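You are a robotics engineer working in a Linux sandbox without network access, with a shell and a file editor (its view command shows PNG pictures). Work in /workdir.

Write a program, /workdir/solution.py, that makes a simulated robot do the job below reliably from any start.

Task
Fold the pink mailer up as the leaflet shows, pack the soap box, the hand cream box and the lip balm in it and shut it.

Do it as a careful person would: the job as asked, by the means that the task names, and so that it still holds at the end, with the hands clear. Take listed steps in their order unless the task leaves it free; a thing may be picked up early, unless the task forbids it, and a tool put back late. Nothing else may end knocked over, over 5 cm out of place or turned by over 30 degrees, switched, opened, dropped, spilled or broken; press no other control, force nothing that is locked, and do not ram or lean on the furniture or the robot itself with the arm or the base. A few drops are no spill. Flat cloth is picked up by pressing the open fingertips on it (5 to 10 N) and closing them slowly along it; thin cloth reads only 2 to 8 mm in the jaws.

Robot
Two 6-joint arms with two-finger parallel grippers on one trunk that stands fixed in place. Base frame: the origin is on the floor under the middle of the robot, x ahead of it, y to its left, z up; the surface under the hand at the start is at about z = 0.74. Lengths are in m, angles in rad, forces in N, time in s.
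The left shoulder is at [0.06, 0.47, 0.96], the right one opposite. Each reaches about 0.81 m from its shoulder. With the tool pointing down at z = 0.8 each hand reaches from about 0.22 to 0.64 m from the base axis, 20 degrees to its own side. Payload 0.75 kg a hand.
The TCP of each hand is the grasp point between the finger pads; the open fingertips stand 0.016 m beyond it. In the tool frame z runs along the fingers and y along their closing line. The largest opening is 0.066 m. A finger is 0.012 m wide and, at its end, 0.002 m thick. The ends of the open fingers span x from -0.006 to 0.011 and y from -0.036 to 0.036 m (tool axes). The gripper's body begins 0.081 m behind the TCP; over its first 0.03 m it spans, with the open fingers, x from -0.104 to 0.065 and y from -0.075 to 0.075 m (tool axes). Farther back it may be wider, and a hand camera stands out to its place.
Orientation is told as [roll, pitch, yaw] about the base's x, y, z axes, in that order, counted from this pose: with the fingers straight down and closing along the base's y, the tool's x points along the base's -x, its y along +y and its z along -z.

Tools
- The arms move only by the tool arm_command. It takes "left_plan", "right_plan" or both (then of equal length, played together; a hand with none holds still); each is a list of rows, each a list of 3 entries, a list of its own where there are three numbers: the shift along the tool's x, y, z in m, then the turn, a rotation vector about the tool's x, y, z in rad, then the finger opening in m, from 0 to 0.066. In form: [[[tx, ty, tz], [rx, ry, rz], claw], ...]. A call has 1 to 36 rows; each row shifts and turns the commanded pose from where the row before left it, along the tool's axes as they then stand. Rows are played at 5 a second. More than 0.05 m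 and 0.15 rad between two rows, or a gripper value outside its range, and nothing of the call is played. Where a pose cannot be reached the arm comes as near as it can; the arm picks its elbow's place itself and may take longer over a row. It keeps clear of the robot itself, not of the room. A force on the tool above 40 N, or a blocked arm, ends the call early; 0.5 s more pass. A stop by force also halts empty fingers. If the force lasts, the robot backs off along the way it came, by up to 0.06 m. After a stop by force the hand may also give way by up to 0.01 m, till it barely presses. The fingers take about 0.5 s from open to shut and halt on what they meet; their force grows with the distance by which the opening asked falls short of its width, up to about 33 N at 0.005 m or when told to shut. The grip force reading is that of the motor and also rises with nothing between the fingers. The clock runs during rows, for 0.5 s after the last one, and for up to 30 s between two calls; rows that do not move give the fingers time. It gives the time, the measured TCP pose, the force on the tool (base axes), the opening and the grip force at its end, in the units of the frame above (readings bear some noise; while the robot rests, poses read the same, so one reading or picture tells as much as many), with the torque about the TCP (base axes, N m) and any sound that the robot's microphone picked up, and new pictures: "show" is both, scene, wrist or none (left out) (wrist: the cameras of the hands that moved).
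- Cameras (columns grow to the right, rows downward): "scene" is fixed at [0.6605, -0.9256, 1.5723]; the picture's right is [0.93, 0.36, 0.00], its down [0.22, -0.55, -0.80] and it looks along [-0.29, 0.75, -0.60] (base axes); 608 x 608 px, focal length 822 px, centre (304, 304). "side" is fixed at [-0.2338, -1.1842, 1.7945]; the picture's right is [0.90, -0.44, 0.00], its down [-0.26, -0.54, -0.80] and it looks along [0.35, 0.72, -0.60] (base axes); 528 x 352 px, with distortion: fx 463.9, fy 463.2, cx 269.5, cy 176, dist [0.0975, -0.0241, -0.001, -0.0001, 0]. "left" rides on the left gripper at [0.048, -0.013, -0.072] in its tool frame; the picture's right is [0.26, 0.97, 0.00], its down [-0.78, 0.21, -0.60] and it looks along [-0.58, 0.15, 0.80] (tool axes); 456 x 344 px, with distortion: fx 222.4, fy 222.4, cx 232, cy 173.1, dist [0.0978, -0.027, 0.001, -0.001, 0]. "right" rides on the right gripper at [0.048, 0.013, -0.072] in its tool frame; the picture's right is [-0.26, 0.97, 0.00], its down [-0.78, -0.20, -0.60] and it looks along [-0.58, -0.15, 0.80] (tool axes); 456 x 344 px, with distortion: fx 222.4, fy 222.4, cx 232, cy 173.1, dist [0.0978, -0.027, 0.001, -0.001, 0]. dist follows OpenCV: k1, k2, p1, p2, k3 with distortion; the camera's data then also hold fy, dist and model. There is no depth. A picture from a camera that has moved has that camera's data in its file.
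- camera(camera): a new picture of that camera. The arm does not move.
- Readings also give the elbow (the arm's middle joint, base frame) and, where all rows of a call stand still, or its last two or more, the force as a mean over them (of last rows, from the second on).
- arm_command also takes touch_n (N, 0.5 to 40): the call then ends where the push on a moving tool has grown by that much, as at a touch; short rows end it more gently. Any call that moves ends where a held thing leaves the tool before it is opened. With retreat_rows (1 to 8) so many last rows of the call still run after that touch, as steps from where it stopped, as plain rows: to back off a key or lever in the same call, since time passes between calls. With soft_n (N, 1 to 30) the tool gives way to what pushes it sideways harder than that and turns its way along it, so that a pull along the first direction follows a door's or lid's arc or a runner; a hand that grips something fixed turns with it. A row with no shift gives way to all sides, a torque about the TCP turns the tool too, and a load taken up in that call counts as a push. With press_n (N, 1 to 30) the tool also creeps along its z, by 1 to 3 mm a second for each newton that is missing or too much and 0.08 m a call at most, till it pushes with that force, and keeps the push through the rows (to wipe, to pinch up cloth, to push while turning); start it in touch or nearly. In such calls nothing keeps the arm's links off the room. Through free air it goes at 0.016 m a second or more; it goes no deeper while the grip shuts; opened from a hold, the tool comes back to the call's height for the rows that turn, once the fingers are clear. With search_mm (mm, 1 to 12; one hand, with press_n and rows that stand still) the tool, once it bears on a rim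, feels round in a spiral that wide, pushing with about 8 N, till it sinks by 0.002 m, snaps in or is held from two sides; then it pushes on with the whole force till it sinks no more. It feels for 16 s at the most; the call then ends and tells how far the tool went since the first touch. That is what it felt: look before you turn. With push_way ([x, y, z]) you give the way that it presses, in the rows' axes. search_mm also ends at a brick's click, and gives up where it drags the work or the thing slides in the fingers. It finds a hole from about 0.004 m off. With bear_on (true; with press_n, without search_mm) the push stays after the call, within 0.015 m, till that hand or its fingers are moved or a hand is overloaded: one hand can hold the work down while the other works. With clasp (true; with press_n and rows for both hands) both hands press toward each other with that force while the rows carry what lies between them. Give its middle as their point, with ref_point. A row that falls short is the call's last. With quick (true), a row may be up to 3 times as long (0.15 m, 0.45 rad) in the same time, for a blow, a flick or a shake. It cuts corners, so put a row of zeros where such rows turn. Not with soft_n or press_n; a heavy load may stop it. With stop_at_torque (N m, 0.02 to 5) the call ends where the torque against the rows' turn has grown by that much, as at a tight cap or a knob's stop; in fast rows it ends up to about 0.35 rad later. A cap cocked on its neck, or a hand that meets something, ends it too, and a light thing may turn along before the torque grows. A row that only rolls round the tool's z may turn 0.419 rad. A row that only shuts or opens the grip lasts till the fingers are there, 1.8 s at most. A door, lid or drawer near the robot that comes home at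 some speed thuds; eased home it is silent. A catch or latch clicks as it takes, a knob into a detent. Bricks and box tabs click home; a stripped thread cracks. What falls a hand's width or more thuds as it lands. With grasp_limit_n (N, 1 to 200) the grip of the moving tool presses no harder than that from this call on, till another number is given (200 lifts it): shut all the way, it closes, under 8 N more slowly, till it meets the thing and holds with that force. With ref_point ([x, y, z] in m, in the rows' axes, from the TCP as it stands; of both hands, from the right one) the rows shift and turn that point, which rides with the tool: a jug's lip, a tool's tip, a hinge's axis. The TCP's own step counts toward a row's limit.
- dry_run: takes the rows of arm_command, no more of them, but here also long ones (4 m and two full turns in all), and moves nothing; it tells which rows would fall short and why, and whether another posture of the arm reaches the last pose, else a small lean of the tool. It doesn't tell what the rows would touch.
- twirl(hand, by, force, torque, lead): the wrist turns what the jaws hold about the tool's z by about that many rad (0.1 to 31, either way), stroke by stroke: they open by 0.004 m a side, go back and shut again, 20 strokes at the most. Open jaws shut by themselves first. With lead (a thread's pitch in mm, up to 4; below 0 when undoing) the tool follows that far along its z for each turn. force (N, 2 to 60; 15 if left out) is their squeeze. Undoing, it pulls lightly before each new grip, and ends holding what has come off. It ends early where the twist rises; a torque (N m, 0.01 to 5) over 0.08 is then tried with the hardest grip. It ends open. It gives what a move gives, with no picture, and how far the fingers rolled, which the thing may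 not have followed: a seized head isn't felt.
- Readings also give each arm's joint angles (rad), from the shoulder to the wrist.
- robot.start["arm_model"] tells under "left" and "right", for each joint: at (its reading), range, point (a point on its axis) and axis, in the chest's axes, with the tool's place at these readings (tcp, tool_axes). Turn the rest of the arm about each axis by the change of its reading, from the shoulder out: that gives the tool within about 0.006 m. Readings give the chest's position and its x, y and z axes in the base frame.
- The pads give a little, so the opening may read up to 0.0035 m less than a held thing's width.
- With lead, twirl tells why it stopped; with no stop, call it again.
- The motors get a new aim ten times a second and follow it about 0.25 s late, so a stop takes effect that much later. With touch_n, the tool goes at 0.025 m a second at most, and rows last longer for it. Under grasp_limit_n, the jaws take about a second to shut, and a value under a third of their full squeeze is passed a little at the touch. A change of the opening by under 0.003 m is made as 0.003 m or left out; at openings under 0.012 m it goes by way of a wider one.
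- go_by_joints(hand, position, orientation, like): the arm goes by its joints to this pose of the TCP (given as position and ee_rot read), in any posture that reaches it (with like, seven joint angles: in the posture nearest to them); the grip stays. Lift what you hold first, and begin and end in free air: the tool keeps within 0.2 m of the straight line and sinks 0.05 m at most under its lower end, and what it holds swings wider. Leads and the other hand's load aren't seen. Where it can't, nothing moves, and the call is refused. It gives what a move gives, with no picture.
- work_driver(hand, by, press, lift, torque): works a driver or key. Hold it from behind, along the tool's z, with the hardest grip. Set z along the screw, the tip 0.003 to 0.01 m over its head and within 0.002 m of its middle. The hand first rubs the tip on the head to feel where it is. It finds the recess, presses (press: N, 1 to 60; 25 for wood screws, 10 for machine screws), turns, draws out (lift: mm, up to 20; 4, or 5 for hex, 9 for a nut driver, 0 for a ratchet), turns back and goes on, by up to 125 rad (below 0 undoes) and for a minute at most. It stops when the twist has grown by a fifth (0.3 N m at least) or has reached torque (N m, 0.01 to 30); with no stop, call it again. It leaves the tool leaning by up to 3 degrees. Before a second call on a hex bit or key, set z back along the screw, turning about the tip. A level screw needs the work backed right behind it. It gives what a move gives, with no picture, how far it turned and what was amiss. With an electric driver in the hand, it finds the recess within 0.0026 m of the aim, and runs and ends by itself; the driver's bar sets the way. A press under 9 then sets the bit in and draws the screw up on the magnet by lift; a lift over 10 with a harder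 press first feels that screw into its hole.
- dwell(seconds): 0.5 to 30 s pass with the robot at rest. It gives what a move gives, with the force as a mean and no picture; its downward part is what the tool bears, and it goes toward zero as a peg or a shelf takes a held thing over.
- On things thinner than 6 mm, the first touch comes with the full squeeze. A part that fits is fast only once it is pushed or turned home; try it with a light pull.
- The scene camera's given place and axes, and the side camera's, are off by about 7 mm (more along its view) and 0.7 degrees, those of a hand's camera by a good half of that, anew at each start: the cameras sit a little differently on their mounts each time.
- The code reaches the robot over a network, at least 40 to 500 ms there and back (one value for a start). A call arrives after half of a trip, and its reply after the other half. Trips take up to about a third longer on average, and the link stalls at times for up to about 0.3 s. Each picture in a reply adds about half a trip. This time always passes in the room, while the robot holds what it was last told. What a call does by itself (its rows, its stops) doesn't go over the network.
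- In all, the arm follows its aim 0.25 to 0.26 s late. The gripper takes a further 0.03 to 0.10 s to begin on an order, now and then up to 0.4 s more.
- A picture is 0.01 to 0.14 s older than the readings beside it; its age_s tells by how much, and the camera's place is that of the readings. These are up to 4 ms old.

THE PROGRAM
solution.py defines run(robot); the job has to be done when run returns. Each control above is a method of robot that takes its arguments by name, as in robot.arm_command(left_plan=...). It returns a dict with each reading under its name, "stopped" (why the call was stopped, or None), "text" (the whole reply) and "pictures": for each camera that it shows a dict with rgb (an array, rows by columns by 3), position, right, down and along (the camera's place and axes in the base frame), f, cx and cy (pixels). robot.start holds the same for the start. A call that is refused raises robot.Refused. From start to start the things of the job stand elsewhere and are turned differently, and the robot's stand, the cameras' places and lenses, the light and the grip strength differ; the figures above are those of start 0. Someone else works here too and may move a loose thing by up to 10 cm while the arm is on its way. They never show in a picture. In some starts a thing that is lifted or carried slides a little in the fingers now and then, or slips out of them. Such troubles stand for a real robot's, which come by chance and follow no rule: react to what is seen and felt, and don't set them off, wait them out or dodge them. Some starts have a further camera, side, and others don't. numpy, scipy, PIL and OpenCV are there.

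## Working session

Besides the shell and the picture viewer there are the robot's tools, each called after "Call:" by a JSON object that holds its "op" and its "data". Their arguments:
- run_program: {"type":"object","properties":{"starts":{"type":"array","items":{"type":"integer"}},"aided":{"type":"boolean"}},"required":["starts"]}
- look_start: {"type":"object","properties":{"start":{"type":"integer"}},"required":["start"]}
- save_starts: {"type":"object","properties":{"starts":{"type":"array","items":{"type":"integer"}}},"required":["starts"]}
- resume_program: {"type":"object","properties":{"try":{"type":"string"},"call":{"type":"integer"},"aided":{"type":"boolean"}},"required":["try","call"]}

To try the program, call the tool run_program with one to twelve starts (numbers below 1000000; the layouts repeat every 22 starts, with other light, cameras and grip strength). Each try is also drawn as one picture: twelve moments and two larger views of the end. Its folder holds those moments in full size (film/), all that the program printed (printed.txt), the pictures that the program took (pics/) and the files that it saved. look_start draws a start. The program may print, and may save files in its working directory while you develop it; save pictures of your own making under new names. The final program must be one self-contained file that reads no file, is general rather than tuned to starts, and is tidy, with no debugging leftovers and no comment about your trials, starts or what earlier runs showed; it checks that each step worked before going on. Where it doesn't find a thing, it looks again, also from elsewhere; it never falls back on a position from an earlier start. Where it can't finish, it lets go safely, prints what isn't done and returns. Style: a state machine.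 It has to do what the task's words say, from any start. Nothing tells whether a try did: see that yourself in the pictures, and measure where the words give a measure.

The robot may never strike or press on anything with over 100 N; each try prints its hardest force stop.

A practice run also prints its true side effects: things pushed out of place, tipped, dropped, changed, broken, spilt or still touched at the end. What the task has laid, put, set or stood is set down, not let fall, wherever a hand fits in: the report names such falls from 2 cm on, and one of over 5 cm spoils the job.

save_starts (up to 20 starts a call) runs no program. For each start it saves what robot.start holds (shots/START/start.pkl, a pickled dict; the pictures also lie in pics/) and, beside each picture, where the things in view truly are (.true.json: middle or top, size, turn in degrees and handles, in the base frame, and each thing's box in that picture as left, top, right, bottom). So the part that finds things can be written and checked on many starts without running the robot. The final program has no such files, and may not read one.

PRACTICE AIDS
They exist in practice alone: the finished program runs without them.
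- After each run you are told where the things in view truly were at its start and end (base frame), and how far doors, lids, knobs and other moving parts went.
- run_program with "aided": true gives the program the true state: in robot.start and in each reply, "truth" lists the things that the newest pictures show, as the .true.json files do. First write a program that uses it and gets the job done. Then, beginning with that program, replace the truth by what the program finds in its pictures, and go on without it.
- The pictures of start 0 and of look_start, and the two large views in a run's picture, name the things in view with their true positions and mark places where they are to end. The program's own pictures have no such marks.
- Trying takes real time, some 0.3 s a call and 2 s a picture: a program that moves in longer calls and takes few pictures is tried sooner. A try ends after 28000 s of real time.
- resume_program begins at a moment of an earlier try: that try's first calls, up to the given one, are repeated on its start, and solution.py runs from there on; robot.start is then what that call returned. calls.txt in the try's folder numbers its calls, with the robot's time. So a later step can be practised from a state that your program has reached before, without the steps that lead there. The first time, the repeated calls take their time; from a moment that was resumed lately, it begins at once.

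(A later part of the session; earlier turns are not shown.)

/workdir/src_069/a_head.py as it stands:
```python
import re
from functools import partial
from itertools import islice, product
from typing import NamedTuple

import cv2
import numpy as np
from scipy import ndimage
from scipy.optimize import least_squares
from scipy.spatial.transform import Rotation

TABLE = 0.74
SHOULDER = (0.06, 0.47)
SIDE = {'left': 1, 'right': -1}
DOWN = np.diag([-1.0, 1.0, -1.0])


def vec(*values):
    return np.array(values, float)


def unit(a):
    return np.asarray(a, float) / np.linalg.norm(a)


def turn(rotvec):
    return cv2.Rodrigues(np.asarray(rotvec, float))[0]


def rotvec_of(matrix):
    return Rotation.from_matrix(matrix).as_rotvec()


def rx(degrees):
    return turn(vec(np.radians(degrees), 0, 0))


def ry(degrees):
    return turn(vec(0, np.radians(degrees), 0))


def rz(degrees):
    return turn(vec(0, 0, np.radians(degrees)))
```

```bash
cd /workdir && cat src/a_head.py src/b_model.py src/d_arm.py
```

```text
import re
from collections import Counter
from contextlib import suppress
from functools import partial
from itertools import islice, product
from typing import Callable, NamedTuple

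import cv2
import numpy as np
from scipy import ndimage
from scipy.optimize import least_squares
from scipy.spatial import KDTree
from scipy.spatial.transform import Rotation

TABLE = 0.74
SHOULDER = (0.06, 0.47)
SIDE = {'left': 1, 'right': -1}
DOWN = np.diag([-1.0, 1.0, -1.0])


def vec(*values):
    return np.array(values, float)


def unit(a):
    return np.asarray(a, float) / np.linalg.norm(a)


def turn(rotvec):
    return cv2.Rodrigues(np.asarray(rotvec, float))[0]


def rotvec_of(matrix):
    return Rotation.from_matrix(matrix).as_rotvec()


def rx(degrees):
    return turn(vec(np.radians(degrees), 0, 0))


def ry(degrees):
    return turn(vec(0, np.radians(degrees), 0))


def rz(degrees):
    return turn(vec(0, 0, np.radians(degrees)))
# ---------------------------------------------------------------- shapes
# Mailer frame: origin on the table under the middle of the base, u toward the
# lid, v to the left, w up. Outlines and places in this frame are in mm.

CARD = 3.0
HALF_DEPTH, HALF_WIDTH, HEIGHT = 56.5, 98.3, 63.0


class Plate:
    """A prism: its outline, points along the rims of both faces with the rims' directions, and points all over it (m)."""

    def __init__(self, outline, thickness):
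        self.outline = np.array([(u, v, 0) for u, v in outline]) / 1000
        self.half = vec(0, 0, thickness / 2000)
        points, ways = [], []
        for a, b in zip(self.outline, np.roll(self.outline, -1, axis=0)):
            count = max(1, round(np.linalg.norm(b - a) / 0.004))
            points += [a + (b - a) * (i + 0.5) / count for i in range(count)]
            ways += [unit(b - a)] * count
        self.rim, self.ways = np.vstack([points + self.half, points - self.half]), np.vstack([ways, ways])
        contour = self.outline[:, :2].astype(np.float32)
        u, v = (np.arange(low + 0.003, high, 0.012) for low, high in zip(contour.min(0), contour.max(0)))
        self.face = np.array([(a, b, 0) for a in u for b in v if cv2.pointPolygonTest(contour, (a, b), False) > 0])


def mirrored(half):
    return half + [(u, -v) for u, v in half[::-1]]


def make_panels():
    """name: (parent, point on the hinge, hinge axis, plate), all on the flat blank"""
    panels = {
        'base': (None, (0, 0), (1, 0), mirrored([(-56.5, 98.3), (56.5, 98.3)])),
        'front': ('base', (-56.5, 0), (0, 1), mirrored([(-109, 3), (-112, 8), (-119, 10), (-119, 95), (-56.5, 95)])),
        'back': ('base', (56.5, 0), (0, -1), mirrored([(56.5, 95), (119.4, 95)])),
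        'lid': ('back', (119.4, 0), (0, -1), mirrored([(119.4, 87.5), (229.1, 87.5)])),
        'tuck': ('lid', (229.1, 0), (0, -1), mirrored([(229.1, 86), (266, 86), (273, 84.6), (279, 80.7),
                                                      (283, 75), (284.5, 68)])),
    }
    ear = [(60, 95), (60, 142), (63, 145), (103, 145), (116, 122), (118, 95)]
    sides = {
        'front ear': ('front', 95, [(-u, v) for u, v in ear]),
        'back ear': ('back', 95, ear),
        'outer': ('base', 98.3, [(-56.5, 98.3), (-56.5, 161.3), (56.5, 161.3), (56.5, 98.3)]),
        'top': ('{} outer', 161.3, [(-53, 161.3), (-53, 168.3), (53, 168.3), (53, 161.3)]),
        'inner': ('{} top', 168.3, [(-53, 168.3), (-50.5, 229), (-39, 229), (-38, 232), (-22, 232), (-21, 229),
                                    (21, 229), (22, 232), (38, 232), (39, 229), (50.5, 229), (53, 168.3)]),
        'wing': ('lid', 87.5, [(121, 87.5), (123, 98), (131, 111), (145, 124), (170, 140), (199, 141), (220, 87.5)]),
    }
    for hand, s in SIDE.items():
        for name, (parent, v0, outline) in sides.items():
            panels[f'{hand} {name}'] = (parent.format(hand), (0, s * v0), (s, 0), [(u, s * v) for u, v in outline])
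    return {name: (parent, vec(*point, 0) / 1000, vec(*axis, 0), Plate(outline, CARD))
            for name, (parent, point, axis, outline) in panels.items()}


PANELS = make_panels()


class Mailer:
    """Where the mailer lies (x, y in m, yaw in degrees) and how far each crease is folded (degrees)."""
    name = 'mailer'

    def __init__(self, x, y, yaw, folds=None):
        self.x, self.y, self.yaw = x, y, yaw
        self.folds = dict.fromkeys(PANELS, 0.0) | (folds or {})
        self.origin, self.axes = vec(x, y, TABLE), rz(yaw)

    def moved(self, x, y, yaw):
        return Mailer(self.x + x, self.y + y, self.yaw + yaw, self.folds)

    def folded(self, folds):
        return Mailer(self.x, self.y, self.yaw, self.folds | folds)

    def point(self, u, v, w):
        return self.origin + self.axes @ vec(u, v, w) / 1000

    def local(self, point):
        return (point - self.origin) @ self.axes * 1000

    def frames(self):
        """For each panel (R, t), which carry its place on the flat blank into the base frame."""
        out = {'base': (self.axes, self.point(0, 0, CARD / 2))}
        for name, (parent, point, axis, _) in PANELS.items():
            if parent:
                R, t = out[parent]
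                fold = turn(axis * np.radians(self.folds[name]))
                out[name] = R @ fold, t + R @ (point - fold @ point)
        return out

    def plates(self):
        return [(PANELS[name][3], R, t) for name, (R, t) in self.frames().items()]


def oblong(length, width):
    return mirrored([(-length / 2, width / 2), (length / 2, width / 2)])


SHAPES = {'soap box': Plate(oblong(68, 44), 17), 'hand cream box': Plate(oblong(95, 28), 17),
          'lip balm': Plate([(21 * np.cos(a), 21 * np.sin(a)) for a in np.radians(range(0, 360, 15))], 16)}


class Item(NamedTuple):
    """One of the things to pack; its first axis runs along its length."""
    name: str
    centre: np.ndarray
    axes: np.ndarray

    @classmethod
    def lying(cls, name, x, y, yaw, floor=0.0):
        return cls(name, vec(x, y, TABLE + floor + SHAPES[name].half[2]), rz(yaw))

    @property
    def round(self):
        return len(SHAPES[self.name].outline) > 4

    @property
    def width(self):
        return np.ptp(SHAPES[self.name].outline[:, 1])

    @property
    def yaw(self):
        return np.degrees(np.arctan2(self.axes[1, 0], self.axes[0, 0]))

    def plates(self):
        return [(SHAPES[self.name], self.axes, self.centre)]


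def rim_points(thing):
    return np.vstack([plate.rim @ R.T + t for plate, R, t in thing.plates()])


def face_points(thing):
    return np.vstack([plate.face @ R.T + t for plate, R, t in thing.plates()])
# ---------------------------------------------------------------- the arms

OPEN = 0.066
FINGERTIP = vec(0.004, 0, 0.016)
JOINTS = [0, 1, 3, 4, 5, 6]
STIFFNESS = vec(90, 230, 250, 45, 85, 15)
# Boxes in the tool's frame (mm): rail, camera, bracket and wrist; then a finger's sections (x range, thickness, z range).
BODY = [(-32, 25, 0, 75, -95, -66), (25, 65, 0, 35, -110, -60), (-104, -32, 0, 22, -130, -92), (-35, 35, 0, 35, -230, -95)]
FINGER = [(-7, 12, 7, 2, 16), (-14, 15, 12, -12, 2), (-21, 19, 18, -27, -12), (-28, 22, 24, -66, -27)]


def tool_axes(toward_wrist, closing):
    """The tool's axes, from the direction of the wrist as seen from the fingertips and the rough closing line."""
    z = -unit(toward_wrist)
    x = unit(np.cross(closing, z))
    return np.column_stack([x, np.cross(z, x), z])


class Aim(NamedTuple):
    """A true pose of a hand, told by a fingertip: that on the tool's +y or -y side, or (0) the point between them.

    push is the force (N, base axes) that the fingertip is to exert there.
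    """
    point: np.ndarray
    axes: np.ndarray
    gap: float
    finger: int = 0
    push: np.ndarray = vec(0, 0, 0)

    @property
    def tcp(self):
        return self.point - self.axes @ (FINGERTIP + (0, self.finger * self.gap / 2, 0))

    def told_by(self, finger):
        return self._replace(point=self.point + self.axes[:, 1] * (finger - self.finger) * self.gap / 2, finger=finger)

    def shifted(self, shift):
        return self._replace(point=self.point + shift)

    def drawn_back(self, distance):
        return self.shifted(-distance * self.axes[:, 2])

    def relaxed(self):
        return self._replace(push=vec(0, 0, 0))

    def toward(self, other, share):
        start = self.told_by(other.finger)
        return Aim(start.point + (other.point - start.point) * share,
                   turn(rotvec_of(other.axes @ start.axes.T) * share) @ start.axes,
                   start.gap + (other.gap - start.gap) * share, other.finger,
                   start.push + (other.push - start.push) * share)

    def clearance(self, points):
        """How far (m) the gripper with its cameras and the wrist stand from the nearest of the points."""
        fingers = [(x0, x1, self.gap * 500, self.gap * 500 + thick, z0, z1) for x0, x1, thick, z0, z1 in FINGER]
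        boxes = np.array(BODY + fingers).reshape(-1, 3, 2) / 1000
        near = (points[np.linalg.norm(points - self.tcp, axis=1) < 0.28] - self.tcp) @ self.axes
        near[:, 1] = np.abs(near[:, 1])
        beyond = np.maximum(boxes[:, None, :, 0] - near, near - boxes[:, None, :, 1])
        return np.linalg.norm(np.maximum(beyond, 0), axis=2).min(initial=0.1)


class Arm:
    """One arm: its kinematics, the errors of its readings, and the lead that makes up for its joints' friction."""

    def __init__(self, hand, start):
        self.hand, self.side = hand, SIDE[hand]
        model = start['arm_model'][hand]
        chest, frame = np.array(start['chest position']), np.array(start['chest axes'])
        self.rest = np.array(model['at'])[JOINTS]
        self.limits = np.array(model['range'])[JOINTS].T
        self.pivots = chest + np.array(model['point'])[JOINTS] @ frame
        self.hinges = np.array([unit(axis) for axis in np.array(model['axis'])[JOINTS] @ frame])
        self.rest_tcp = chest + np.array(model['tcp']) @ frame
        self.rest_axes = Rotation.from_matrix((np.array(model['tool_axes']) @ frame).T).as_matrix()
        self.offsets, self.calibrated, self.mount = np.zeros(6), np.zeros(6), np.zeros(6)
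        self.band, self.sag = np.radians([0.3, 0.6, 0.5, 0.35, 0.3, 0.4]), np.zeros(6)
        self.note(start)
        self.halt(self.gap)

    def note(self, reply):
        self.joints = np.array(reply[f'{self.hand}_joint angles'])[JOINTS]
        self.gap = float(np.clip(reply[f'{self.hand}_finger_gap'], 0, OPEN))
        self.force = np.array(reply[f'{self.hand}_wrist_force'])

    def halt(self, gap):
        """Takes the pose that is read for the one that was commanded."""
        self.sent, self.wanted = self.joints.copy(), self.joints.copy()
        self.drift, self.trim, self.load = np.zeros(6), np.zeros(6), np.zeros(6)
        self.aim = self.where()._replace(gap=gap)

    def set_offsets(self, offsets):
        """Takes new errors for the joints' readings; the hand stays where it is."""
        self.offsets = offsets
        self.aim = self.pose_at(self.wanted, self.aim.gap).told_by(self.aim.finger)._replace(push=self.aim.push)

    def forward(self, joints):
        """The TCP's place and axes, and their Jacobian."""
        R, t, hinges, pivots = np.eye(3), np.zeros(3), [], []
        for hinge, pivot, angle in zip(self.hinges, self.pivots, joints - self.rest):
            hinges.append(R @ hinge)
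            pivots.append(R @ pivot + t)
            step = turn(hinges[-1] * angle)
            R, t = step @ R, step @ (t - pivots[-1]) + pivots[-1]
        tcp = R @ self.rest_tcp + t
        return tcp, R @ self.rest_axes, np.hstack([np.cross(hinges, tcp - np.array(pivots)), hinges]).T

    def inverse(self, aim, joints):
        """The readings, near the given ones, at which the hand truly stands at the aim, or as near as it comes."""
        low, high = self.limits + vec(0.05, -0.05)[:, None]
        low[2] = 0.3
        for _ in range(12):
            tcp, axes, jacobian = self.forward(joints + self.offsets)
            scale = vec(1, 1, 1, 0.1, 0.1, 0.1)
            miss, jacobian = np.r_[aim.tcp - tcp, rotvec_of(aim.axes @ axes.T)] * scale, jacobian * scale[:, None]
            if np.linalg.norm(miss) < 1e-4:
                break
            step = np.linalg.solve(jacobian.T @ jacobian + 2e-5 * np.eye(6), jacobian.T @ miss)
            if joints[2] + step[2] < low[2]:
                jacobian[:, 2] = 0
                step = np.linalg.solve(jacobian.T @ jacobian + 2e-4 * np.eye(6), jacobian.T @ miss)
            joints = np.clip(joints + step, low, high)
        return joints

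    def pose_at(self, joints, gap):
        tcp, axes, _ = self.forward(joints + self.offsets)
        return Aim(tcp + axes @ FINGERTIP, axes, gap)

    def miss(self, aim, joints):
        """How far (m) the hand stands from the aim at these readings; a turn counts as its arc at 0.1 m."""
        pose = self.pose_at(joints, aim.gap)
        return np.linalg.norm(pose.tcp - aim.tcp) + 0.1 * np.linalg.norm(rotvec_of(pose.axes @ aim.axes.T))

    def posture(self, aim):
        """The readings that reach the aim with the wrist bent the usual way."""
        found = []
        for roll in 0, -2, 2:
            joints = np.r_[self.rest[:5], roll]
            start = self.pose_at(joints, aim.gap)
            for share in np.linspace(0.2, 1, 5):
                joints = self.inverse(start.toward(aim, share), joints)
            if joints[4] < 0:
                joints[3:] = joints[3] - np.copysign(np.pi, joints[3]), -joints[4], joints[5] - np.copysign(np.pi, joints[5])
                joints = self.inverse(aim, joints)
            found.append(joints)
            if self.miss(aim, joints) < 0.001:
                break
        return min(found, key=lambda joints: self.miss(aim, joints))

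    def reaches(self, aim):
        """Whether the hand gets to the aim with play to spare in its joints."""
        joints = self.posture(aim)
        return self.miss(aim, joints) < 0.001 and joints[2] > 0.5 and joints[4] > 0.25 and abs(joints[5]) < 2.9

    def route(self, aims):
        """Fills in aims between the given ones where the hand has to turn far, so that its wrist can follow."""
        last, joints, out = self.aim, self.wanted, []
        for aim in aims:
            goal = self.posture(aim)
            count = int(np.abs(goal - joints)[3:].max() / 0.4) + 1
            for share in np.linspace(0, 1, count + 1)[1:-1]:
                out.append(last.told_by(0).toward(aim.told_by(0), share)._replace(
                    axes=self.forward(joints + (goal - joints) * share + self.offsets)[1]))
            out.append(aim)
            last, joints = aim, goal
        return out

    def where(self, finger=0):
        """Where the hand truly is."""
        return self.pose_at(self.joints, self.gap).told_by(finger)

    def lag(self):
        """From the hand to its aim."""
        return self.aim.tcp - self.where().tcp

    def command(self, aim):
        """Carries the command on to the aim; gives the joint angles and the opening to ask for."""
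        joints = self.inverse(aim, self.wanted)
        load = self.forward(joints)[2].T @ np.r_[aim.push, np.cross(aim.point - aim.tcp, aim.push)] / STIFFNESS
        self.drift = np.clip(self.drift + (joints + load - self.wanted - self.load) / np.radians(0.15), -1, 1)
        self.trim *= np.exp(-np.abs(joints - self.wanted) / 0.05)
        self.aim, self.wanted, self.load = aim, joints, load
        return joints + load + self.sag + self.band * self.drift + self.trim, float(np.clip(aim.gap, 0, OPEN))

    def row(self, joints):
        """The shift and the turn from the last command to these joint angles."""
        before, axes, _ = self.forward(self.sent)
        after, new_axes, _ = self.forward(joints)
        return (after - before) @ axes, rotvec_of(axes.T @ new_axes)

    def learn_friction(self):
        """After a move through free air: how far the joints trail."""
        miss = np.clip(self.wanted + self.trim - self.joints, -0.01, 0.01) * (np.abs(self.drift) > 0.99)
        self.sag += 0.1 * miss
        self.band = np.clip(self.band + 0.15 * miss * self.drift, 0.002, 0.03)

    def correct(self):
        """Sets the next row to take up what is left between the hand and its aim."""
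        miss = self.wanted - self.joints
        way = np.where(np.abs(miss) > np.radians(0.06), np.sign(miss), 0)
        self.trim += np.where(way * self.drift > 0.99, miss, 0)
        self.drift = np.where(way != 0, way, self.drift)


class Mishap(Exception):
    """A step did not go as planned."""


class Hands:
    """Moves the two arms along straight lines between aims."""

    def __init__(self, robot):
        self.robot = robot
        self.left, self.right = Arm('left', robot.start), Arm('right', robot.start)
        self.reply = robot.start
        self.clicks = 0

    def other(self, arm):
        return self.right if arm is self.left else self.left

    def note(self, reply):
        self.reply = reply
        self.clicks += reply['text'].count('click')
        self.left.note(reply)
        self.right.note(reply)

    @staticmethod
    def add_rows(rows, commands):
        """Adds the row, or as many as its length needs, that takes each arm to its command."""
        steps = [arm.row(joints) for arm, (joints, _) in commands.items()]
        count = 1 + int(max(max(np.linalg.norm(shift) / 0.045, np.linalg.norm(turned) / 0.135) for shift, turned in steps))
        for arm, (joints, gap) in commands.items():
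            for between in np.linspace(arm.sent, joints, count + 1)[1:]:
                shift, turned = arm.row(between)
                rows[arm].append([shift.tolist(), turned.tolist(), gap])
                arm.sent = between

    def play(self, paths, step=0.03, rest=0, holding=False, **options):
        """Takes each arm through its aims, side by side, by at most step (m) a row; rest rows stand still.

        Unless a hand is holding something, card that slips out from between its fingers does not end the move.
        """
        stages = [dict(zip(paths, aims)) for aims in zip(*paths.values())]
        rows, beginnings = {arm: [] for arm in paths}, []
        for stage in stages:
            beginnings.append(len(next(iter(rows.values()))))
            starts = {arm: arm.aim.told_by(aim.finger) for arm, aim in stage.items()}
            count = int(np.ceil(max(max(np.linalg.norm(aim.point - starts[arm].point) / step,
                                        np.linalg.norm(aim.tcp - starts[arm].tcp) / 0.033,
                                        np.linalg.norm(aim.push - starts[arm].push) / 6,
                                        np.linalg.norm(rotvec_of(aim.axes.T @ starts[arm].axes)) / 0.1, 1)
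                                    for arm, aim in stage.items()) - 1e-6))
            for i in range(1, count + 1):
                self.add_rows(rows, {arm: arm.command(starts[arm].toward(aim, i / count)) for arm, aim in stage.items()})
        for arm, plan in rows.items():
            plan += [[[0, 0, 0], [0, 0, 0], plan[-1][2]]] * rest
        length = len(next(iter(rows.values())))
        for first in range(0, length, 36):
            plans = {f'{arm.hand}_plan': plan[first:first + 36] for arm, plan in rows.items()}
            now = {name: value for name, value in options.items() if name != 'show' or first + 36 >= length}
            self.note(self.robot.arm_command(**plans, **now))
            trouble = self.reply['stopped'] or 'out of reach' in self.reply['text'] and 'a hand cannot get there'
            if trouble:
                idle = {arm: [arm.aim] * len(stages) for arm in (self.left, self.right) if arm not in paths}
                for arm in self.left, self.right:
                    arm.halt(arm.aim.gap if arm in idle else arm.gap if arm.gap > 0.004 else 0)
                if holding or 'left the tool' not in trouble:
                    raise Mishap(trouble)
                row = re.search(r'row (\d+)', trouble)
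                stage = np.searchsorted(beginnings, first + (int(row[1]) if row else 36)) - 1
                return self.play({arm: aims[stage:] for arm, aims in (paths | idle).items()}, step, rest, **options)

    def go(self, arm, *aims, **options):
        self.play({arm: aims}, **options)

    def travel(self, arm, *aims, **options):
        """A move that ends in free air."""
        self.go(arm, *arm.route(aims), **options)
        arm.learn_friction()

    def travel_both(self, aims):
        routes = {arm: arm.route([aim]) for arm, aim in aims.items()}
        length = max(map(len, routes.values()))
        self.play({arm: route + route[-1:] * (length - len(route)) for arm, route in routes.items()})

    def settle(self, arm, tolerance=0.002):
        """Brings a hand in free air to within the tolerance of its aim."""
        for _ in range(4):
            if np.linalg.norm(arm.lag()) < tolerance:
                break
            arm.correct()
            self.go(arm, arm.aim)

    def wait(self, seconds):
        self.note(self.robot.dwell(seconds=seconds))
```

```bash
cd /workdir && cat src/e_eyes.py src/f_bench.py
```

```text
# ---------------------------------------------------------------- looking

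PLAY = np.radians([0.15, 0.2, 0.2, 0.7, 0.5, 0.5])


class Eyes:
    """Takes pictures and keeps the cameras' true poses."""

    def __init__(self, robot, hands):
        self.robot, self.hands = robot, hands
        self.room = {name: None for name in ('scene', 'side') if name in robot.start['pictures']}
        self.in_tool = {}
        for arm in hands.left, hands.right:
            tcp, axes, _ = arm.forward(arm.joints)
            position, camera = View(robot.start['pictures'][arm.hand]).given
            self.in_tool[arm] = (position - tcp) @ axes, axes.T @ camera

    def from_room(self):
        views = []
        for name, pose in self.room.items():
            views.append(View(self.robot.camera(camera=name)['pictures'][name]))
            views[-1].name, views[-1].arm, views[-1].pose = name, None, pose or views[-1].given
        return views

    def from_hand(self, arm):
        reply = self.robot.camera(camera=arm.hand)
        view = View(reply['pictures'][arm.hand])
        tcp, axes, _ = arm.forward(arm.joints)
        view.name, view.arm, view.joints, view.gap = arm.hand, arm, arm.joints, arm.gap
        view.in_tool = (view.given[0] - tcp) @ axes, axes.T @ view.given[1]
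        view.pose = self.hand_camera(view, arm.offsets)
        return view

    @staticmethod
    def hand_camera(view, offsets):
        tcp, axes, _ = view.arm.forward(view.joints + offsets)
        position, turned = nudged(view.in_tool, view.arm.mount)
        return tcp + axes @ position, axes @ turned

    def calibrate(self, views, blank):
        """Measures the errors of arms and cameras against the flat blank. Gives the blank's place, or None."""
        arms = self.hands.left, self.hands.right
        for arm in arms:
            mount = fit_mount([view for view in views if view.arm is arm])
            if mount is None:
                return None
            arm.mount = mount
        measured = []
        for view in views:
            rough = self.hand_camera(view, view.arm.offsets) if view.arm else view.given
            sigmas = [0.012] * 3 + [0.05 if view.arm else 0.015] * 3
            reaches = (40, 30, 24, 16, 10, 6, 4, 3) if view.arm else (20, 14, 10, 6, 4, 3)
            fit = refine([view], lambda p: (blank, [nudged(rough, p)]), sigmas, reaches)
            if fit.share > 0.6 and fit.agree > 60:
                if view.arm:
                    tcp, _, jacobian = view.arm.forward(view.joints)
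                    jacobian[:3] += np.cross(jacobian[3:].T, rough[0] - tcp).T
                    spread = (jacobian * PLAY ** 2) @ jacobian.T + np.diag([0.0007] * 3 + [0.002] * 3) ** 2
                else:
                    spread = np.diag([0.008] * 3 + [0.012] * 3) ** 2
                whiten = np.linalg.inv(np.linalg.cholesky(fit.covariance + spread))
                measured.append((view, nudged(rough, fit.values), whiten))
        if any(sum(view.arm is arm for view, _, _ in measured) < 3 for arm in arms):
            return None

        def carried(pose, change):
            return blank.origin + vec(*change[:2], 0) + rz(change[2]) @ (pose[0] - blank.origin), rz(change[2]) @ pose[1]

        def residuals(x):
            offsets = dict(zip(arms, (x[3:9], x[9:15])))
            out = [x[3:] / np.radians(2)]
            for view, pose, whiten in measured:
                model = self.hand_camera(view, offsets[view.arm]) if view.arm else view.given
                seen = carried(pose, x)
                out.append(whiten @ np.r_[model[0] - seen[0], rotvec_of(model[1] @ seen[1].T)])
            for arm in arms:
                joints = np.mean([view.joints for view in views if view.arm is arm], axis=0)
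                out.append(arm.forward(joints)[2][:3] @ offsets[arm] / 0.006)
            return np.concatenate(out)

        x = least_squares(residuals, np.zeros(15), loss='soft_l1', f_scale=2, x_scale='jac').x
        for arm, offsets in zip(arms, (x[3:9], x[9:15])):
            arm.calibrated = offsets
            arm.set_offsets(offsets)
        self.room.update({view.name: carried(pose, x) for view, pose, _ in measured if not view.arm})
        return blank.moved(*x[:3])

    def track(self, views, mailer, slack, folds):
        """Fits the mailer's place (known within slack, m) and the named folds (each known within a range of degrees)."""
        folds = folds or {}
        first = 3 + len(folds)
        for name, (low, high) in folds.items():
            if high - low > 30:
                guesses = [mailer.folded({name: angle}) for angle in np.arange(low, high + 1, 6.0)]
                mailer = max(guesses, key=lambda guess: overlap(views, guess) - abs(guess.folds[name] - mailer.folds[name]))

        def state_of(p):
            changes = p[first:].reshape(-1, 6)
            poses = [self.hand_camera(view, view.arm.calibrated + change) if view.arm else nudged(view.pose, change)
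                     for view, change in zip(views, changes)]
            return mailer.moved(*p[:3]).folded({name: mailer.folds[name] + d for name, d in zip(folds, p[3:])}), poses

        sigmas = [slack, slack, slack * 400] + [min(10, (high - low) / 2) for low, high in folds.values()]
        for view in views:
            sigmas += list(PLAY) if view.arm else [0.001] * 6 if self.room[view.name] else [0.008] * 6
        fit = refine(views, state_of, sigmas, (30, 22, 16, 10, 6, 4, 3))
        return state_of(fit.values)[0], fit

    def adopt(self, views, fit):
        """Takes over what a fit of track says about the errors of the arms in their present postures."""
        for view, change in zip(views, fit.values[-6 * len(views):].reshape(-1, 6)):
            if view.arm and fit.share > 0.6:
                view.arm.set_offsets(view.arm.calibrated + change)
                view.pose = self.hand_camera(view, view.arm.offsets)
# ---------------------------------------------------------------- moves that all steps share

WORK_X, WORK_Y = 0.402, 0.02
PLATFORM = np.array([(0.18, y, z) for y in np.arange(-0.6, 0.6, 0.02) for z in (0.79, 0.81, 0.83)])


class Bench:
    """What the robot knows of the table, and its basic moves. Places, directions and forces are told in the mailer's frame."""

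    def __init__(self, robot):
        self.robot = robot
        self.hands = Hands(robot)
        self.eyes = Eyes(robot, self.hands)
        self.arms = self.left, self.right = self.hands.left, self.hands.right
        self.mailer = None
        self.far = None     # how far ahead the blank reached: the leaflet's stand may begin just beyond
        self.items, self.clutter = {}, np.zeros((0, 3))
        self.attempt = 0    # how often the present step has been tried before

    def note_folds(self, folds):
        self.mailer = self.mailer.folded(folds)

    def at(self, place, wrist, closing, gap=OPEN, finger=0, push=(0, 0, 0)):
        return Aim(self.mailer.point(*place), self.mailer.axes @ tool_axes(wrist, closing), gap, finger, self.mailer.axes @ push)

    def on(self, panel, folds, place, wrist, closing, gap, finger=0, push=(0, 0, 0)):
        """An aim that rides on a panel; its place and directions are told on the flat blank, from the card's middle plane."""
        R, t = self.mailer.folded(folds).frames()[panel]
        return Aim(R @ place / 1000 + t, R @ tool_axes(wrist, closing), gap, finger, self.mailer.axes @ push)

    def against(self, panel, folds, place, wrist, closing, gap, finger=0, force=0, off=0):
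        """An aim with a fingertip on a panel's outer face (place on the flat blank), which pushes square to it."""
        R, t = self.mailer.folded(folds).frames()[panel]
        return Aim(R @ vec(*place, -CARD / 2 - off) / 1000 + t, self.mailer.axes @ tool_axes(wrist, closing), gap, finger, R[:, 2] * force)

    def beside(self, aim, u, v, w):
        return aim.shifted(self.mailer.axes @ vec(u, v, w) / 1000)

    @staticmethod
    def parked(arm):
        return Aim(vec(0.32, 0.3 * arm.side, 0.98), DOWN, OPEN)

    def obstacles(self, but=None):
        things = [self.mailer] + [item for name, item in self.items.items() if name != but]
        points = np.vstack([self.clutter, PLATFORM, face_points(self.mailer)] + [rim_points(thing)[::3] for thing in things])
        return points[points[:, 2] > TABLE + 0.008]

    def move_clear(self, arm, goal, rises, but=None, **options):
        """Takes the lowest of the clear ways up, across and down to the goal."""
        start, obstacles, ways = arm.aim.relaxed(), self.obstacles(but), []
        turning_place = vec(0.33, 0.27 * arm.side, 0)
        for rise, detour in product(rises, (False, True)):
            height = max(start.point[2], goal.point[2], TABLE + rise)
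            stops = [start] + [start._replace(point=turning_place), goal._replace(point=turning_place)] * detour + [goal]
            aims = arm.route([aim._replace(point=vec(*aim.point[:2], height)) for aim in stops] + [goal])
            room = min(a.toward(b, share).clearance(obstacles) for a, b in zip(aims[:-2], aims[1:]) for share in (0.25, 0.5, 0.75, 1))
            ways.append((room, aims))
            if room > 0.02:
                break
        self.hands.travel(arm, *max(ways, key=lambda way: way[0])[1], **options)

    def bear(self, arm, force):
        """Aims at where the fingertip has got to, so that it presses down with just that force."""
        self.hands.go(arm, arm.aim._replace(point=arm.where(arm.aim.finger).point, push=vec(0, 0, -force)))

    def insist(self, arm, ways):
        """Leads the aim on, along those of the mailer's axes that are marked, until the hand has got to where it was sent."""
        goal = arm.aim.tcp
        for _ in range(4):
            miss = self.mailer.axes @ ((goal - arm.where().tcp) @ self.mailer.axes * ways)
            if np.linalg.norm(miss) < 0.003 or np.linalg.norm(arm.force) > 22:
                break
            self.hands.go(arm, arm.aim.shifted(miss * min(0.8, 0.008 / np.linalg.norm(miss))), step=0.004)

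    def land(self, arm, aim, force):
        """Lowers a fingertip onto the surface at the aim and presses on it."""
        self.hands.travel(arm, self.beside(aim, 0, 0, 8), step=0.02)
        self.hands.settle(arm)
        for depth in range(1, 14, 2):
            self.hands.go(arm, self.beside(aim, 0, 0, -depth), step=0.004)
            if arm.lag()[2] < -0.0032:
                break
        else:
            raise Mishap('a fingertip found nothing to press on')
        log('   land', depth, arm.lag() * 1000, arm.force)
        self.bear(arm, force)

    def hold(self, arm, u, v, wrist, closing, force):
        """Holds the card down on the table with the tips of the shut fingers."""
        aim = self.at((u, v, CARD), wrist, closing, 0)
        self.hands.travel(arm, self.beside(arm.aim, 0, 0, 40), self.beside(aim, 0, 0, 50))
        self.land(arm, aim, force)

    def let_go(self, arm, height):
        self.hands.go(arm, arm.aim.relaxed(), self.beside(arm.aim.relaxed(), 0, 0, height), step=0.015)

    def pinch(self, aims):
        """Shuts the fingers on the card."""
        self.hands.play({arm: [aim._replace(gap=0)] for arm, aim in aims.items()}, rest=3, grasp_limit_n=200)
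        st(self, 'pinched', *aims)
        if any(not 0.0008 < arm.gap < 0.008 for arm in aims):
            raise Mishap('the fingers missed the card')

    def withdraw(self, arm, gap, distance):
        """Lets go, and backs out along the fingers."""
        free = arm.where()._replace(gap=arm.aim.gap)
        self.hands.go(arm, free, free._replace(gap=gap), rest=2)
        self.hands.go(arm, arm.aim.drawn_back(distance))

    def viewpoint(self, arm, target, toward_camera, distance):
        """The aim at which a hand's camera looks at the target (base frame), with the fingers hanging below it."""
        along = -unit(toward_camera)
        down = unit(vec(0, 0, -1) + along * along[2])
        position, axes = self.eyes.in_tool[arm]
        tool = np.column_stack([np.cross(-down, along), -down, along]) @ axes.T
        return Aim(target - along * distance + tool @ (FINGERTIP - position), tool, OPEN)

    def look(self, arms, slack, folds=None, shapes=()):
        """Measures the mailer's place, known within slack (m), and the named folds, each known within a range. Gives the views.

        shapes are sets of folds of which the likeliest is taken to begin with.
        """
        views = self.eyes.from_room() + [self.eyes.from_hand(arm) for arm in arms]
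        mailer = self.mailer
        for _ in range(2 if shapes else 1):
            mailer = max((mailer.folded(shape) for shape in shapes), key=partial(overlap, views), default=mailer)
            mailer, fit = self.eyes.track(views, mailer, slack, folds)
        if fit.share < 0.62 and len(arms) == 2:
            others = [self.eyes.track(views, guess, 0.015, folds) for guess in search_mailer(views, self.mailer)]
            mailer, fit = max([(mailer, fit)] + others, key=lambda found: found[1].agree)
        seen(self, mailer, fit, views)
        if fit.share < 0.45:
            raise Mishap('the mailer is not seen where it was')
        self.eyes.adopt(views, fit)
        self.mailer = mailer
        return views

    def look_from(self, arm, slack, folds=None):
        self.hands.travel(arm, self.viewpoint(arm, self.mailer.point(20, 60 * arm.side, 30), self.mailer.axes @ (-0.3, arm.side, 1.1), 0.28))
        self.look([arm], slack, folds)

    def look_around(self, folds=None, slack=0.01, shapes=(), from_front=False):
        ahead, aside = (-0.6, 0.42) if from_front else ((-0.3, -0.5, -0.15)[self.attempt % 3], 1)
        height = 100 if self.mailer.folds['right top'] > 80 else 30
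        for arm in self.arms:
            self.hands.travel(arm, self.viewpoint(arm, self.mailer.point(20, 0, height), (ahead, aside * arm.side, 1.1), 0.33))
        return self.look(self.arms, slack, folds, shapes)

    def survey(self):
        """Finds the flat blank, and measures the errors of the arms and cameras against it."""
        for arm in self.arms:
            self.hands.travel(arm, self.parked(arm))
        views = self.eyes.from_room()
        if self.attempt == 0:
            blank = search_blank(views + [View(picture) for picture in self.robot.start['pictures'].values()])
        else:
            for arm in self.arms:
                self.hands.travel(arm, self.viewpoint(arm, vec(0.3 + 0.03 * self.attempt, 0, TABLE), (0, 0.6 * arm.side, 1), 0.4))
            blank = search_blank(views + [self.eyes.from_hand(arm) for arm in self.arms])
            self.hands.travel_both({arm: self.parked(arm) for arm in self.arms})
        if blank is None:
            raise Mishap('the mailer is not in sight')
        self.far = min(self.far or 1, rim_points(blank)[:, 0].max())
        for arm in self.arms:
            s = arm.side
            for (x, y, z), wrist, closing in (((30, 150, 170), (0.4, 0.1, 1), (0, 1, 0)), ((-20, 90, 130), (0.1, 0.6, 1), (0, 1, 0)),
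                                              ((0, 90, 150), (-0.3, 0.1, 1), (s, 0, 0)), ((60, 170, 170), (0.1, 0.2, 1), (s, 0, 0))):
                self.hands.travel(arm, Aim(blank.origin + vec(x, s * y, z) / 1000, tool_axes(vec(1, s, 1) * wrist, closing), OPEN))
                views.append(self.eyes.from_hand(arm))
            self.hands.travel(arm, self.parked(arm))
        if shifted_between(views[0], self.eyes.from_room()[0], blank):
            raise Mishap('the mailer was moved while it was measured')
        self.mailer = self.eyes.calibrate(views, blank)
```

```bash
cd /workdir && sed -n 1,250p src/g_fold.py
```

```text
# ---------------------------------------------------------------- folding

WALL = 'outer', 'top', 'inner'


class Folding(Bench):
    """The steps of the leaflet. A crease springs back by about a third, so each is folded too far and held for a while."""

    def __init__(self, robot):
        super().__init__(robot)
        self.locked = set()     # the arms on whose side the tabs have clicked home

    def flat_place(self):
        return min(0.345, self.far - 0.272)

    def work_place(self):
        return min(WORK_X, self.far - 0.145)

    def press_on_card(self, arm):
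        """Puts a fingertip on a small panel far to the side: only from there does it turn the blank."""
        start, s = self.mailer, arm.side
        u, v = (82, 128 * s) if start.folds['back'] < 5 else (0, 146 * s)
        toward_shoulder = vec(SHOULDER[0], SHOULDER[1] * s, TABLE) - start.point(u, v, 0)
        lean = np.interp(np.linalg.norm(toward_shoulder), (0.4, 0.65), (-0.1, 0.35))
        self.hold(arm, u, v, (vec(0.05, 0.15 * s, 1) + lean * unit(toward_shoulder)) @ start.axes, (0, 1, 0) @ start.axes, 7)

    def slide_to(self, x):
        """Drags the mailer until it lies straight at x, with a fingertip of each hand pressed on it."""
        for _ in range(4):
            start = self.mailer
            way = vec(x - start.x, WORK_Y - start.y, -start.yaw)
            if np.abs(way / (0.012, 0.018, 6)).max() < 1:
                return
            paths = {}
            for arm in self.arms:
                self.press_on_card(arm)
                points = [start.moved(*way * share).point(*start.local(arm.aim.point)) for share in np.linspace(0, 1, 7)]
                paths[arm] = [arm.aim._replace(point=b, push=arm.aim.push + 3 * unit(b - a)) for a, b in zip(points, points[1:])]
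            self.hands.play(paths, step=0.008)
            self.mailer = start.moved(*way)
            st(self, 'slid', *self.arms)
            for arm in self.arms:
                self.bear(arm, 3)
            for arm in self.arms:
                self.let_go(arm, 50)
            self.look_around(slack=0.02)
        raise Mishap('the mailer does not slide to its place')

    def centre_box(self):
        """If the open box has strayed, takes it by a side wall and sets it straight."""
        arm, strayed = self.left, vec(self.mailer.x - WORK_X, self.mailer.y - WORK_Y, self.mailer.yaw) / (0.015, 0.03, 7)
        aim = partial(self.at, (-15, 95, 40), (-0.25, 0, 1), (0, -1, 0))
        if np.abs(strayed).max() > 1 and self.mailer.folds['lid'] < 10:
            self.move_clear(arm, aim(0.034).drawn_back(0.06), (0.1, 0.2, 0.3))
            self.hands.go(arm, aim(0.034), step=0.015)
            self.hands.go(arm, aim(0), grasp_limit_n=15)
            self.mailer = Mailer(WORK_X, WORK_Y, 0, self.mailer.folds)
            self.hands.go(arm, aim(0), step=0.008)
            self.withdraw(arm, 0.03, 0.08)
            self.look_around(slack=0.02)

    def lift_edge(self, arm, u, v, width, angle):
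        """Lifts a flap that lies flat by the friction of a fingertip on its edge, so that its crease keeps it off the table."""
        inward, up, force = vec(0, -arm.side, 0), vec(0, 0, 1), 11

        def aim(place, push=(0, 0, 0)):
            return self.at(place, up - 0.33 * inward, (0, 1, 0), OPEN, arm.side, push)

        start = aim(vec(u, v, 0.5) - 8 * inward)
        self.hands.travel(arm, self.beside(start, 0, 0, 50))
        self.land(arm, start, 6)
        edge = vec(u, v, self.mailer.local(arm.aim.point)[2])
        self.hands.go(arm, *[aim(edge + depth * inward, push * inward - 6 * up) for depth, push in ((0, 2), (2, force / 2 + 1), (2, force + 1))],
                      step=0.003, rest=1)
        st(self, 'at edge', arm)
        hinge = self.mailer.local(arm.where(arm.side).point) + width * inward
        self.hands.go(arm, *[aim(hinge + width * (up * np.sin(a) - inward * np.cos(a)) + 5 * up, force * inward * np.cos(a / 1.3))
                             for a in np.radians(np.linspace(0, angle, 8))], step=0.005)
        here = arm.where(arm.side)
        self.hands.go(arm, self.beside(here, 0, 12 * arm.side, 10), self.beside(here, 0, 42 * arm.side, 10), step=0.015)

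    # The back wall has no edge to take it by: it is worked through the lid's left wing.

    def lift_wing(self):
        self.hold(self.right, 150, -50, (np.interp(self.mailer.x, (0.26, 0.34), (-0.12, -0.35)), -0.45, 1), (1, -0.8, 0), 24)
        self.look_from(self.left, 0.006)
        self.lift_edge(self.left, 184, 140.5, 53, 50)
        self.let_go(self.right, 40)
        self.let_go(self.left, 40)

    def on_wing(self, grip, back, lid, wing, pull=0, down=0, gap=0, off=0):
        """The left hand with a finger under the wing; grip is the place along it, the fingers' slant and that finger."""
        place, slant, finger = grip
        return self.on('left wing', {'back': back, 'lid': lid, 'left wing': wing}, (place, 98, -CARD / 2 - off), (slant, 1, 0),
                       (0, 0, -finger), gap, finger, (-pull, 0, -down))

    def pinch_wing(self, grip, angle):
        arm, folds, (place, slant, _) = self.left, self.mailer.folds, grip
        aim = partial(self.on_wing, grip, folds['back'], folds['lid'], angle)
        under, rise = aim(gap=OPEN, off=2), -9 if folds['back'] > 20 else 3
        outside = under._replace(point=self.on('lid', {}, (place + 25 * slant, 152, rise), (0, 1, 0), (0, 0, 1), 0).point)
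        self.hands.travel(arm, self.beside(outside, 0, 20, 50), outside)
        self.hands.settle(arm)
        self.hands.go(arm, under, step=0.01)
        self.hands.go(arm, *[aim(gap=gap, off=4) for gap in (0.05, 0.035, 0.02, 0.014)])
        self.hands.settle(arm)
        self.pinch({arm: aim()})

    def bend_wing(self, grip, *steps):
        self.hands.go(self.left, *[self.on_wing(grip, *step) for step in steps], step=0.01)
        self.note_folds(dict(zip(('back', 'lid', 'left wing'), steps[-1])))
        st(self, f'{steps[-1]}', self.left)
        if self.left.gap < 0.0008:
            raise Mishap('the wing slipped out of the fingers')

    def drop_wing(self):
        self.hands.go(self.left, self.left.aim.told_by(0)._replace(gap=0.03), rest=2)
        self.hands.go(self.left, self.left.aim.drawn_back(0.075))

    def raise_back(self):
        """Gives the back wall its first bend, and draws the mailer, which is shorter now, away from the robot."""
        grip, carried = (172, 0.2, 1), (45, 0, 10)
        near = np.interp(self.mailer.x, (0.26, 0.3), (1, 0))
        self.hold(self.right, 15 * near - 10, -20 * near - 125, (0.1 * near - 0.08, -0.42, 1), (0, 1, 0), 24)
        self.look_from(self.left, 0.006)
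        self.pinch_wing(grip, 58)
        self.bend_wing(grip, (15, 0, 50), (30, 3, 42), (45, 6, 30, 0, 1), (60, 8, 22, 0, 3), (75, 8, 10, 0, 4), (88, 8, 0, 0, 5))
        self.hands.wait(3)
        self.bend_wing(grip, (75, 5, 5, 0, 3), (60, 2, 10), carried)
        self.let_go(self.right, 80)
        self.mailer = Mailer(self.work_place(), WORK_Y, 0, self.mailer.folds)
        self.hands.go(self.left, self.beside(self.on_wing(grip, *carried), 0, 0, 4), step=0.012)
        self.drop_wing()

    def fold_back(self):
        grip, holder = (145, 0.7, -1), self.right
        self.slide_to(self.work_place())
        self.hold(holder, -35, 10, (-0.8, -0.15, 1), (-0.87, 0.5, 0), 24)
        self.look_from(self.left, 0.006)
        self.pinch_wing(grip, 25)
        self.bend_wing(grip, (60, -5, 20, 1, 0), (75, -12, 15, 2, 2), (90, -18, 10, 3, 4), (105, -22, 5, 3, 6), (118, -24, 0, 2, 9))
        held = holder.aim.relaxed()
        way_out = self.beside(held, 0, -10, 18), self.beside(held, 5, -220, 30)
        self.hands.go(holder, held, *way_out)
        self.bend_wing(grip, (130, -24, 0, 1, 9), (145, -24, 0, 1, 9))
        self.hands.wait(15)
        self.bend_wing(grip, (130, -24, 0, 1, 9), (116, -24, 0, 2, 9))
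        self.hands.go(holder, way_out[0])
        self.land(holder, held, 24)
        self.bend_wing(grip, (105, -22, 0, 2, 5), (92, -14, 5, 1, 1), (81, -4, 10))
        self.drop_wing()
        self.hands.go(holder, held, *way_out)

    def prop_front(self):
        """Rocks the mailer back by its wing, and lets the front wall come down on a finger."""
        lifter, arm = self.arms
        self.pinch_wing((145, 0.7, -1), self.mailer.folds['left wing'])
        self.look_from(arm, 0.006)
        level, pivot = self.beside(lifter.aim, 0, 0, 1), self.mailer.point(HALF_DEPTH, 0, 0)

        def rocked(angle):
            rock = turn(self.mailer.axes[:, 1] * np.radians(angle))
            return level._replace(point=pivot + rock @ (level.point - pivot), axes=rock @ level.axes)

        prop = self.at((-110, 80, 1), (-0.42, -0.15, 1), (-1, 0, 0), OPEN, 1)
        self.hands.travel(arm, self.beside(prop, -5, -80, 125), self.beside(prop, -14, 0, 80))
        self.hands.go(lifter, rocked(20), step=0.005)
        truth(self)
        self.hands.travel(arm, self.beside(prop, -18, 0, 6))
        self.hands.settle(arm)
        self.hands.go(arm, self.beside(prop, 0, 0, 3), prop._replace(push=vec(0, 0, -5)), step=0.004)
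        self.bear(arm, 6)
        self.hands.go(lifter, rocked(9), step=0.004)
        self.drop_wing()
        truth(self)

    def fold_front(self):
        holder, arm = self.arms

        def aim(angle, force):
            lean, at_edge = np.interp(angle, (30, 60, 100, 142), (0.42, 0.33, 0.33, 0.55)), angle < 72
            return self.against('front', {'front': angle}, (-119 if at_edge else -106, 80), (-lean, -0.15, 1), (-1, 0, 0),
                                np.interp(angle, (20, 70), (OPEN, 0.032)), 1, force).drawn_back(-0.014 * at_edge)

        def sweep(*steps):
            aims = [aim(*step) for step in steps]
            self.hands.play({arm: aims, holder: [holder.aim._replace(push=vec(*-0.6 * pushing.push[:2], -22)) for pushing in aims]}, step=0.008)
            st(self, f'front {steps[-1]}', arm)

        self.slide_to(WORK_X)
        self.prop_front()
        self.hold(holder, -5, 150, (-0.06, 0.54, 1), (0, 1, 0), 22)
        sweep((14, 5), (30, 6), (45, 6))
        sweep((60, 6), (75, 6), (90, 7), (108, 8))
        sweep((120, 8), (132, 9), (142, 10))
        truth(self)
        self.hands.wait(15)
        sweep((130, 7), (115, 4), (100, 2), (85, 0), (74, 0))
        self.let_go(arm, 60)
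        self.hands.travel(arm, self.beside(arm.aim, 0, -160, 30))
        self.let_go(holder, 60)

    def hold_front(self, arm):
        """Takes the front wall between the whole length of the fingers, with their tips pressed on the base."""
        def aim(gap, height):
            return self.on('front', {'front': 88.5}, (-HALF_DEPTH - height, 35 * arm.side, 0), (-1, 0.15 * arm.side, 0), (0, 0, arm.side), gap)

        self.hands.travel(arm, self.beside(arm.aim, 0, 0, 40), aim(0.04, 100))
        self.hands.travel(arm, aim(0.04, 50), aim(0.022, 25))
        self.land(arm, aim(0.014, 1.5), 2)
        self.pinch({arm: arm.aim})
        self.bear(arm, 20)

    def fold_ear(self, arm, wall):
        s, name, back = arm.side, f'{arm.hand} {wall} ear', wall == 'back'
        start, standing = self.mailer.folds[name], self.mailer.folds[wall]

        def aim(angle, force=0, off=4):
            guide = np.interp(angle, (start, 100), (standing, 82)) if back else 88
            wrist = (-0.38 if back else np.interp(angle, (20, 110), (-0.35, 0.05)), 0.95 * s, 1)
            return self.against(name, {name: angle, wall: guide}, (76 if back else -72, (129 if back else 133) * s), wrist,
                                (-0.77 * s, -0.64, 0), 0, 0, force, off)

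        behind = aim(start, off=18 if back else 12)
        way_in = [(-60, 15, 80), (-40, 28, 15), (0, 28, 10)] if back else [(20, 0, 80), (-10, 0, 60)]
        self.hands.travel(arm, *[self.beside(behind, u, v * s, w) for u, v, w in way_in], behind)
        self.hands.settle(arm)
        for angles in np.linspace(start, 70, 7), np.linspace(82, 140, 6):
            self.hands.go(arm, *[aim(angle, np.interp(angle, (start, start + 20, 140), (0, 2.5, 4))) for angle in angles], step=0.007)
        st(self, name, arm)
        truth(self, (arm.hand,))
        self.hands.wait(12)
        self.hands.go(arm, aim(120, 2), aim(100, 1), aim(80), aim(62), step=0.007)
        self.hands.go(arm, self.beside(arm.aim, -10, 20 * s, 50))
        self.note_folds({name: 76 if back else 86})

    def fold_ears(self, arm):
        holder = self.hands.other(arm)
        self.slide_to(WORK_X)
        self.hold_front(holder)
        self.look_from(arm, 0.006, {'back': (60, 85)})
        for wall in 'back', 'front':
            if self.mailer.folds[f'{arm.hand} {wall} ear'] < 62:
                self.fold_ear(arm, wall)
        self.hands.travel(arm, self.beside(arm.aim, 0, 0, 80))
        self.withdraw(holder, 0.025, 0.1)

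    def hold_base(self, arm):
        self.hold(arm, 3, 50 * arm.side, (-0.25, 0.07 * arm.side, 1), (0, -1, 0), 22)
```

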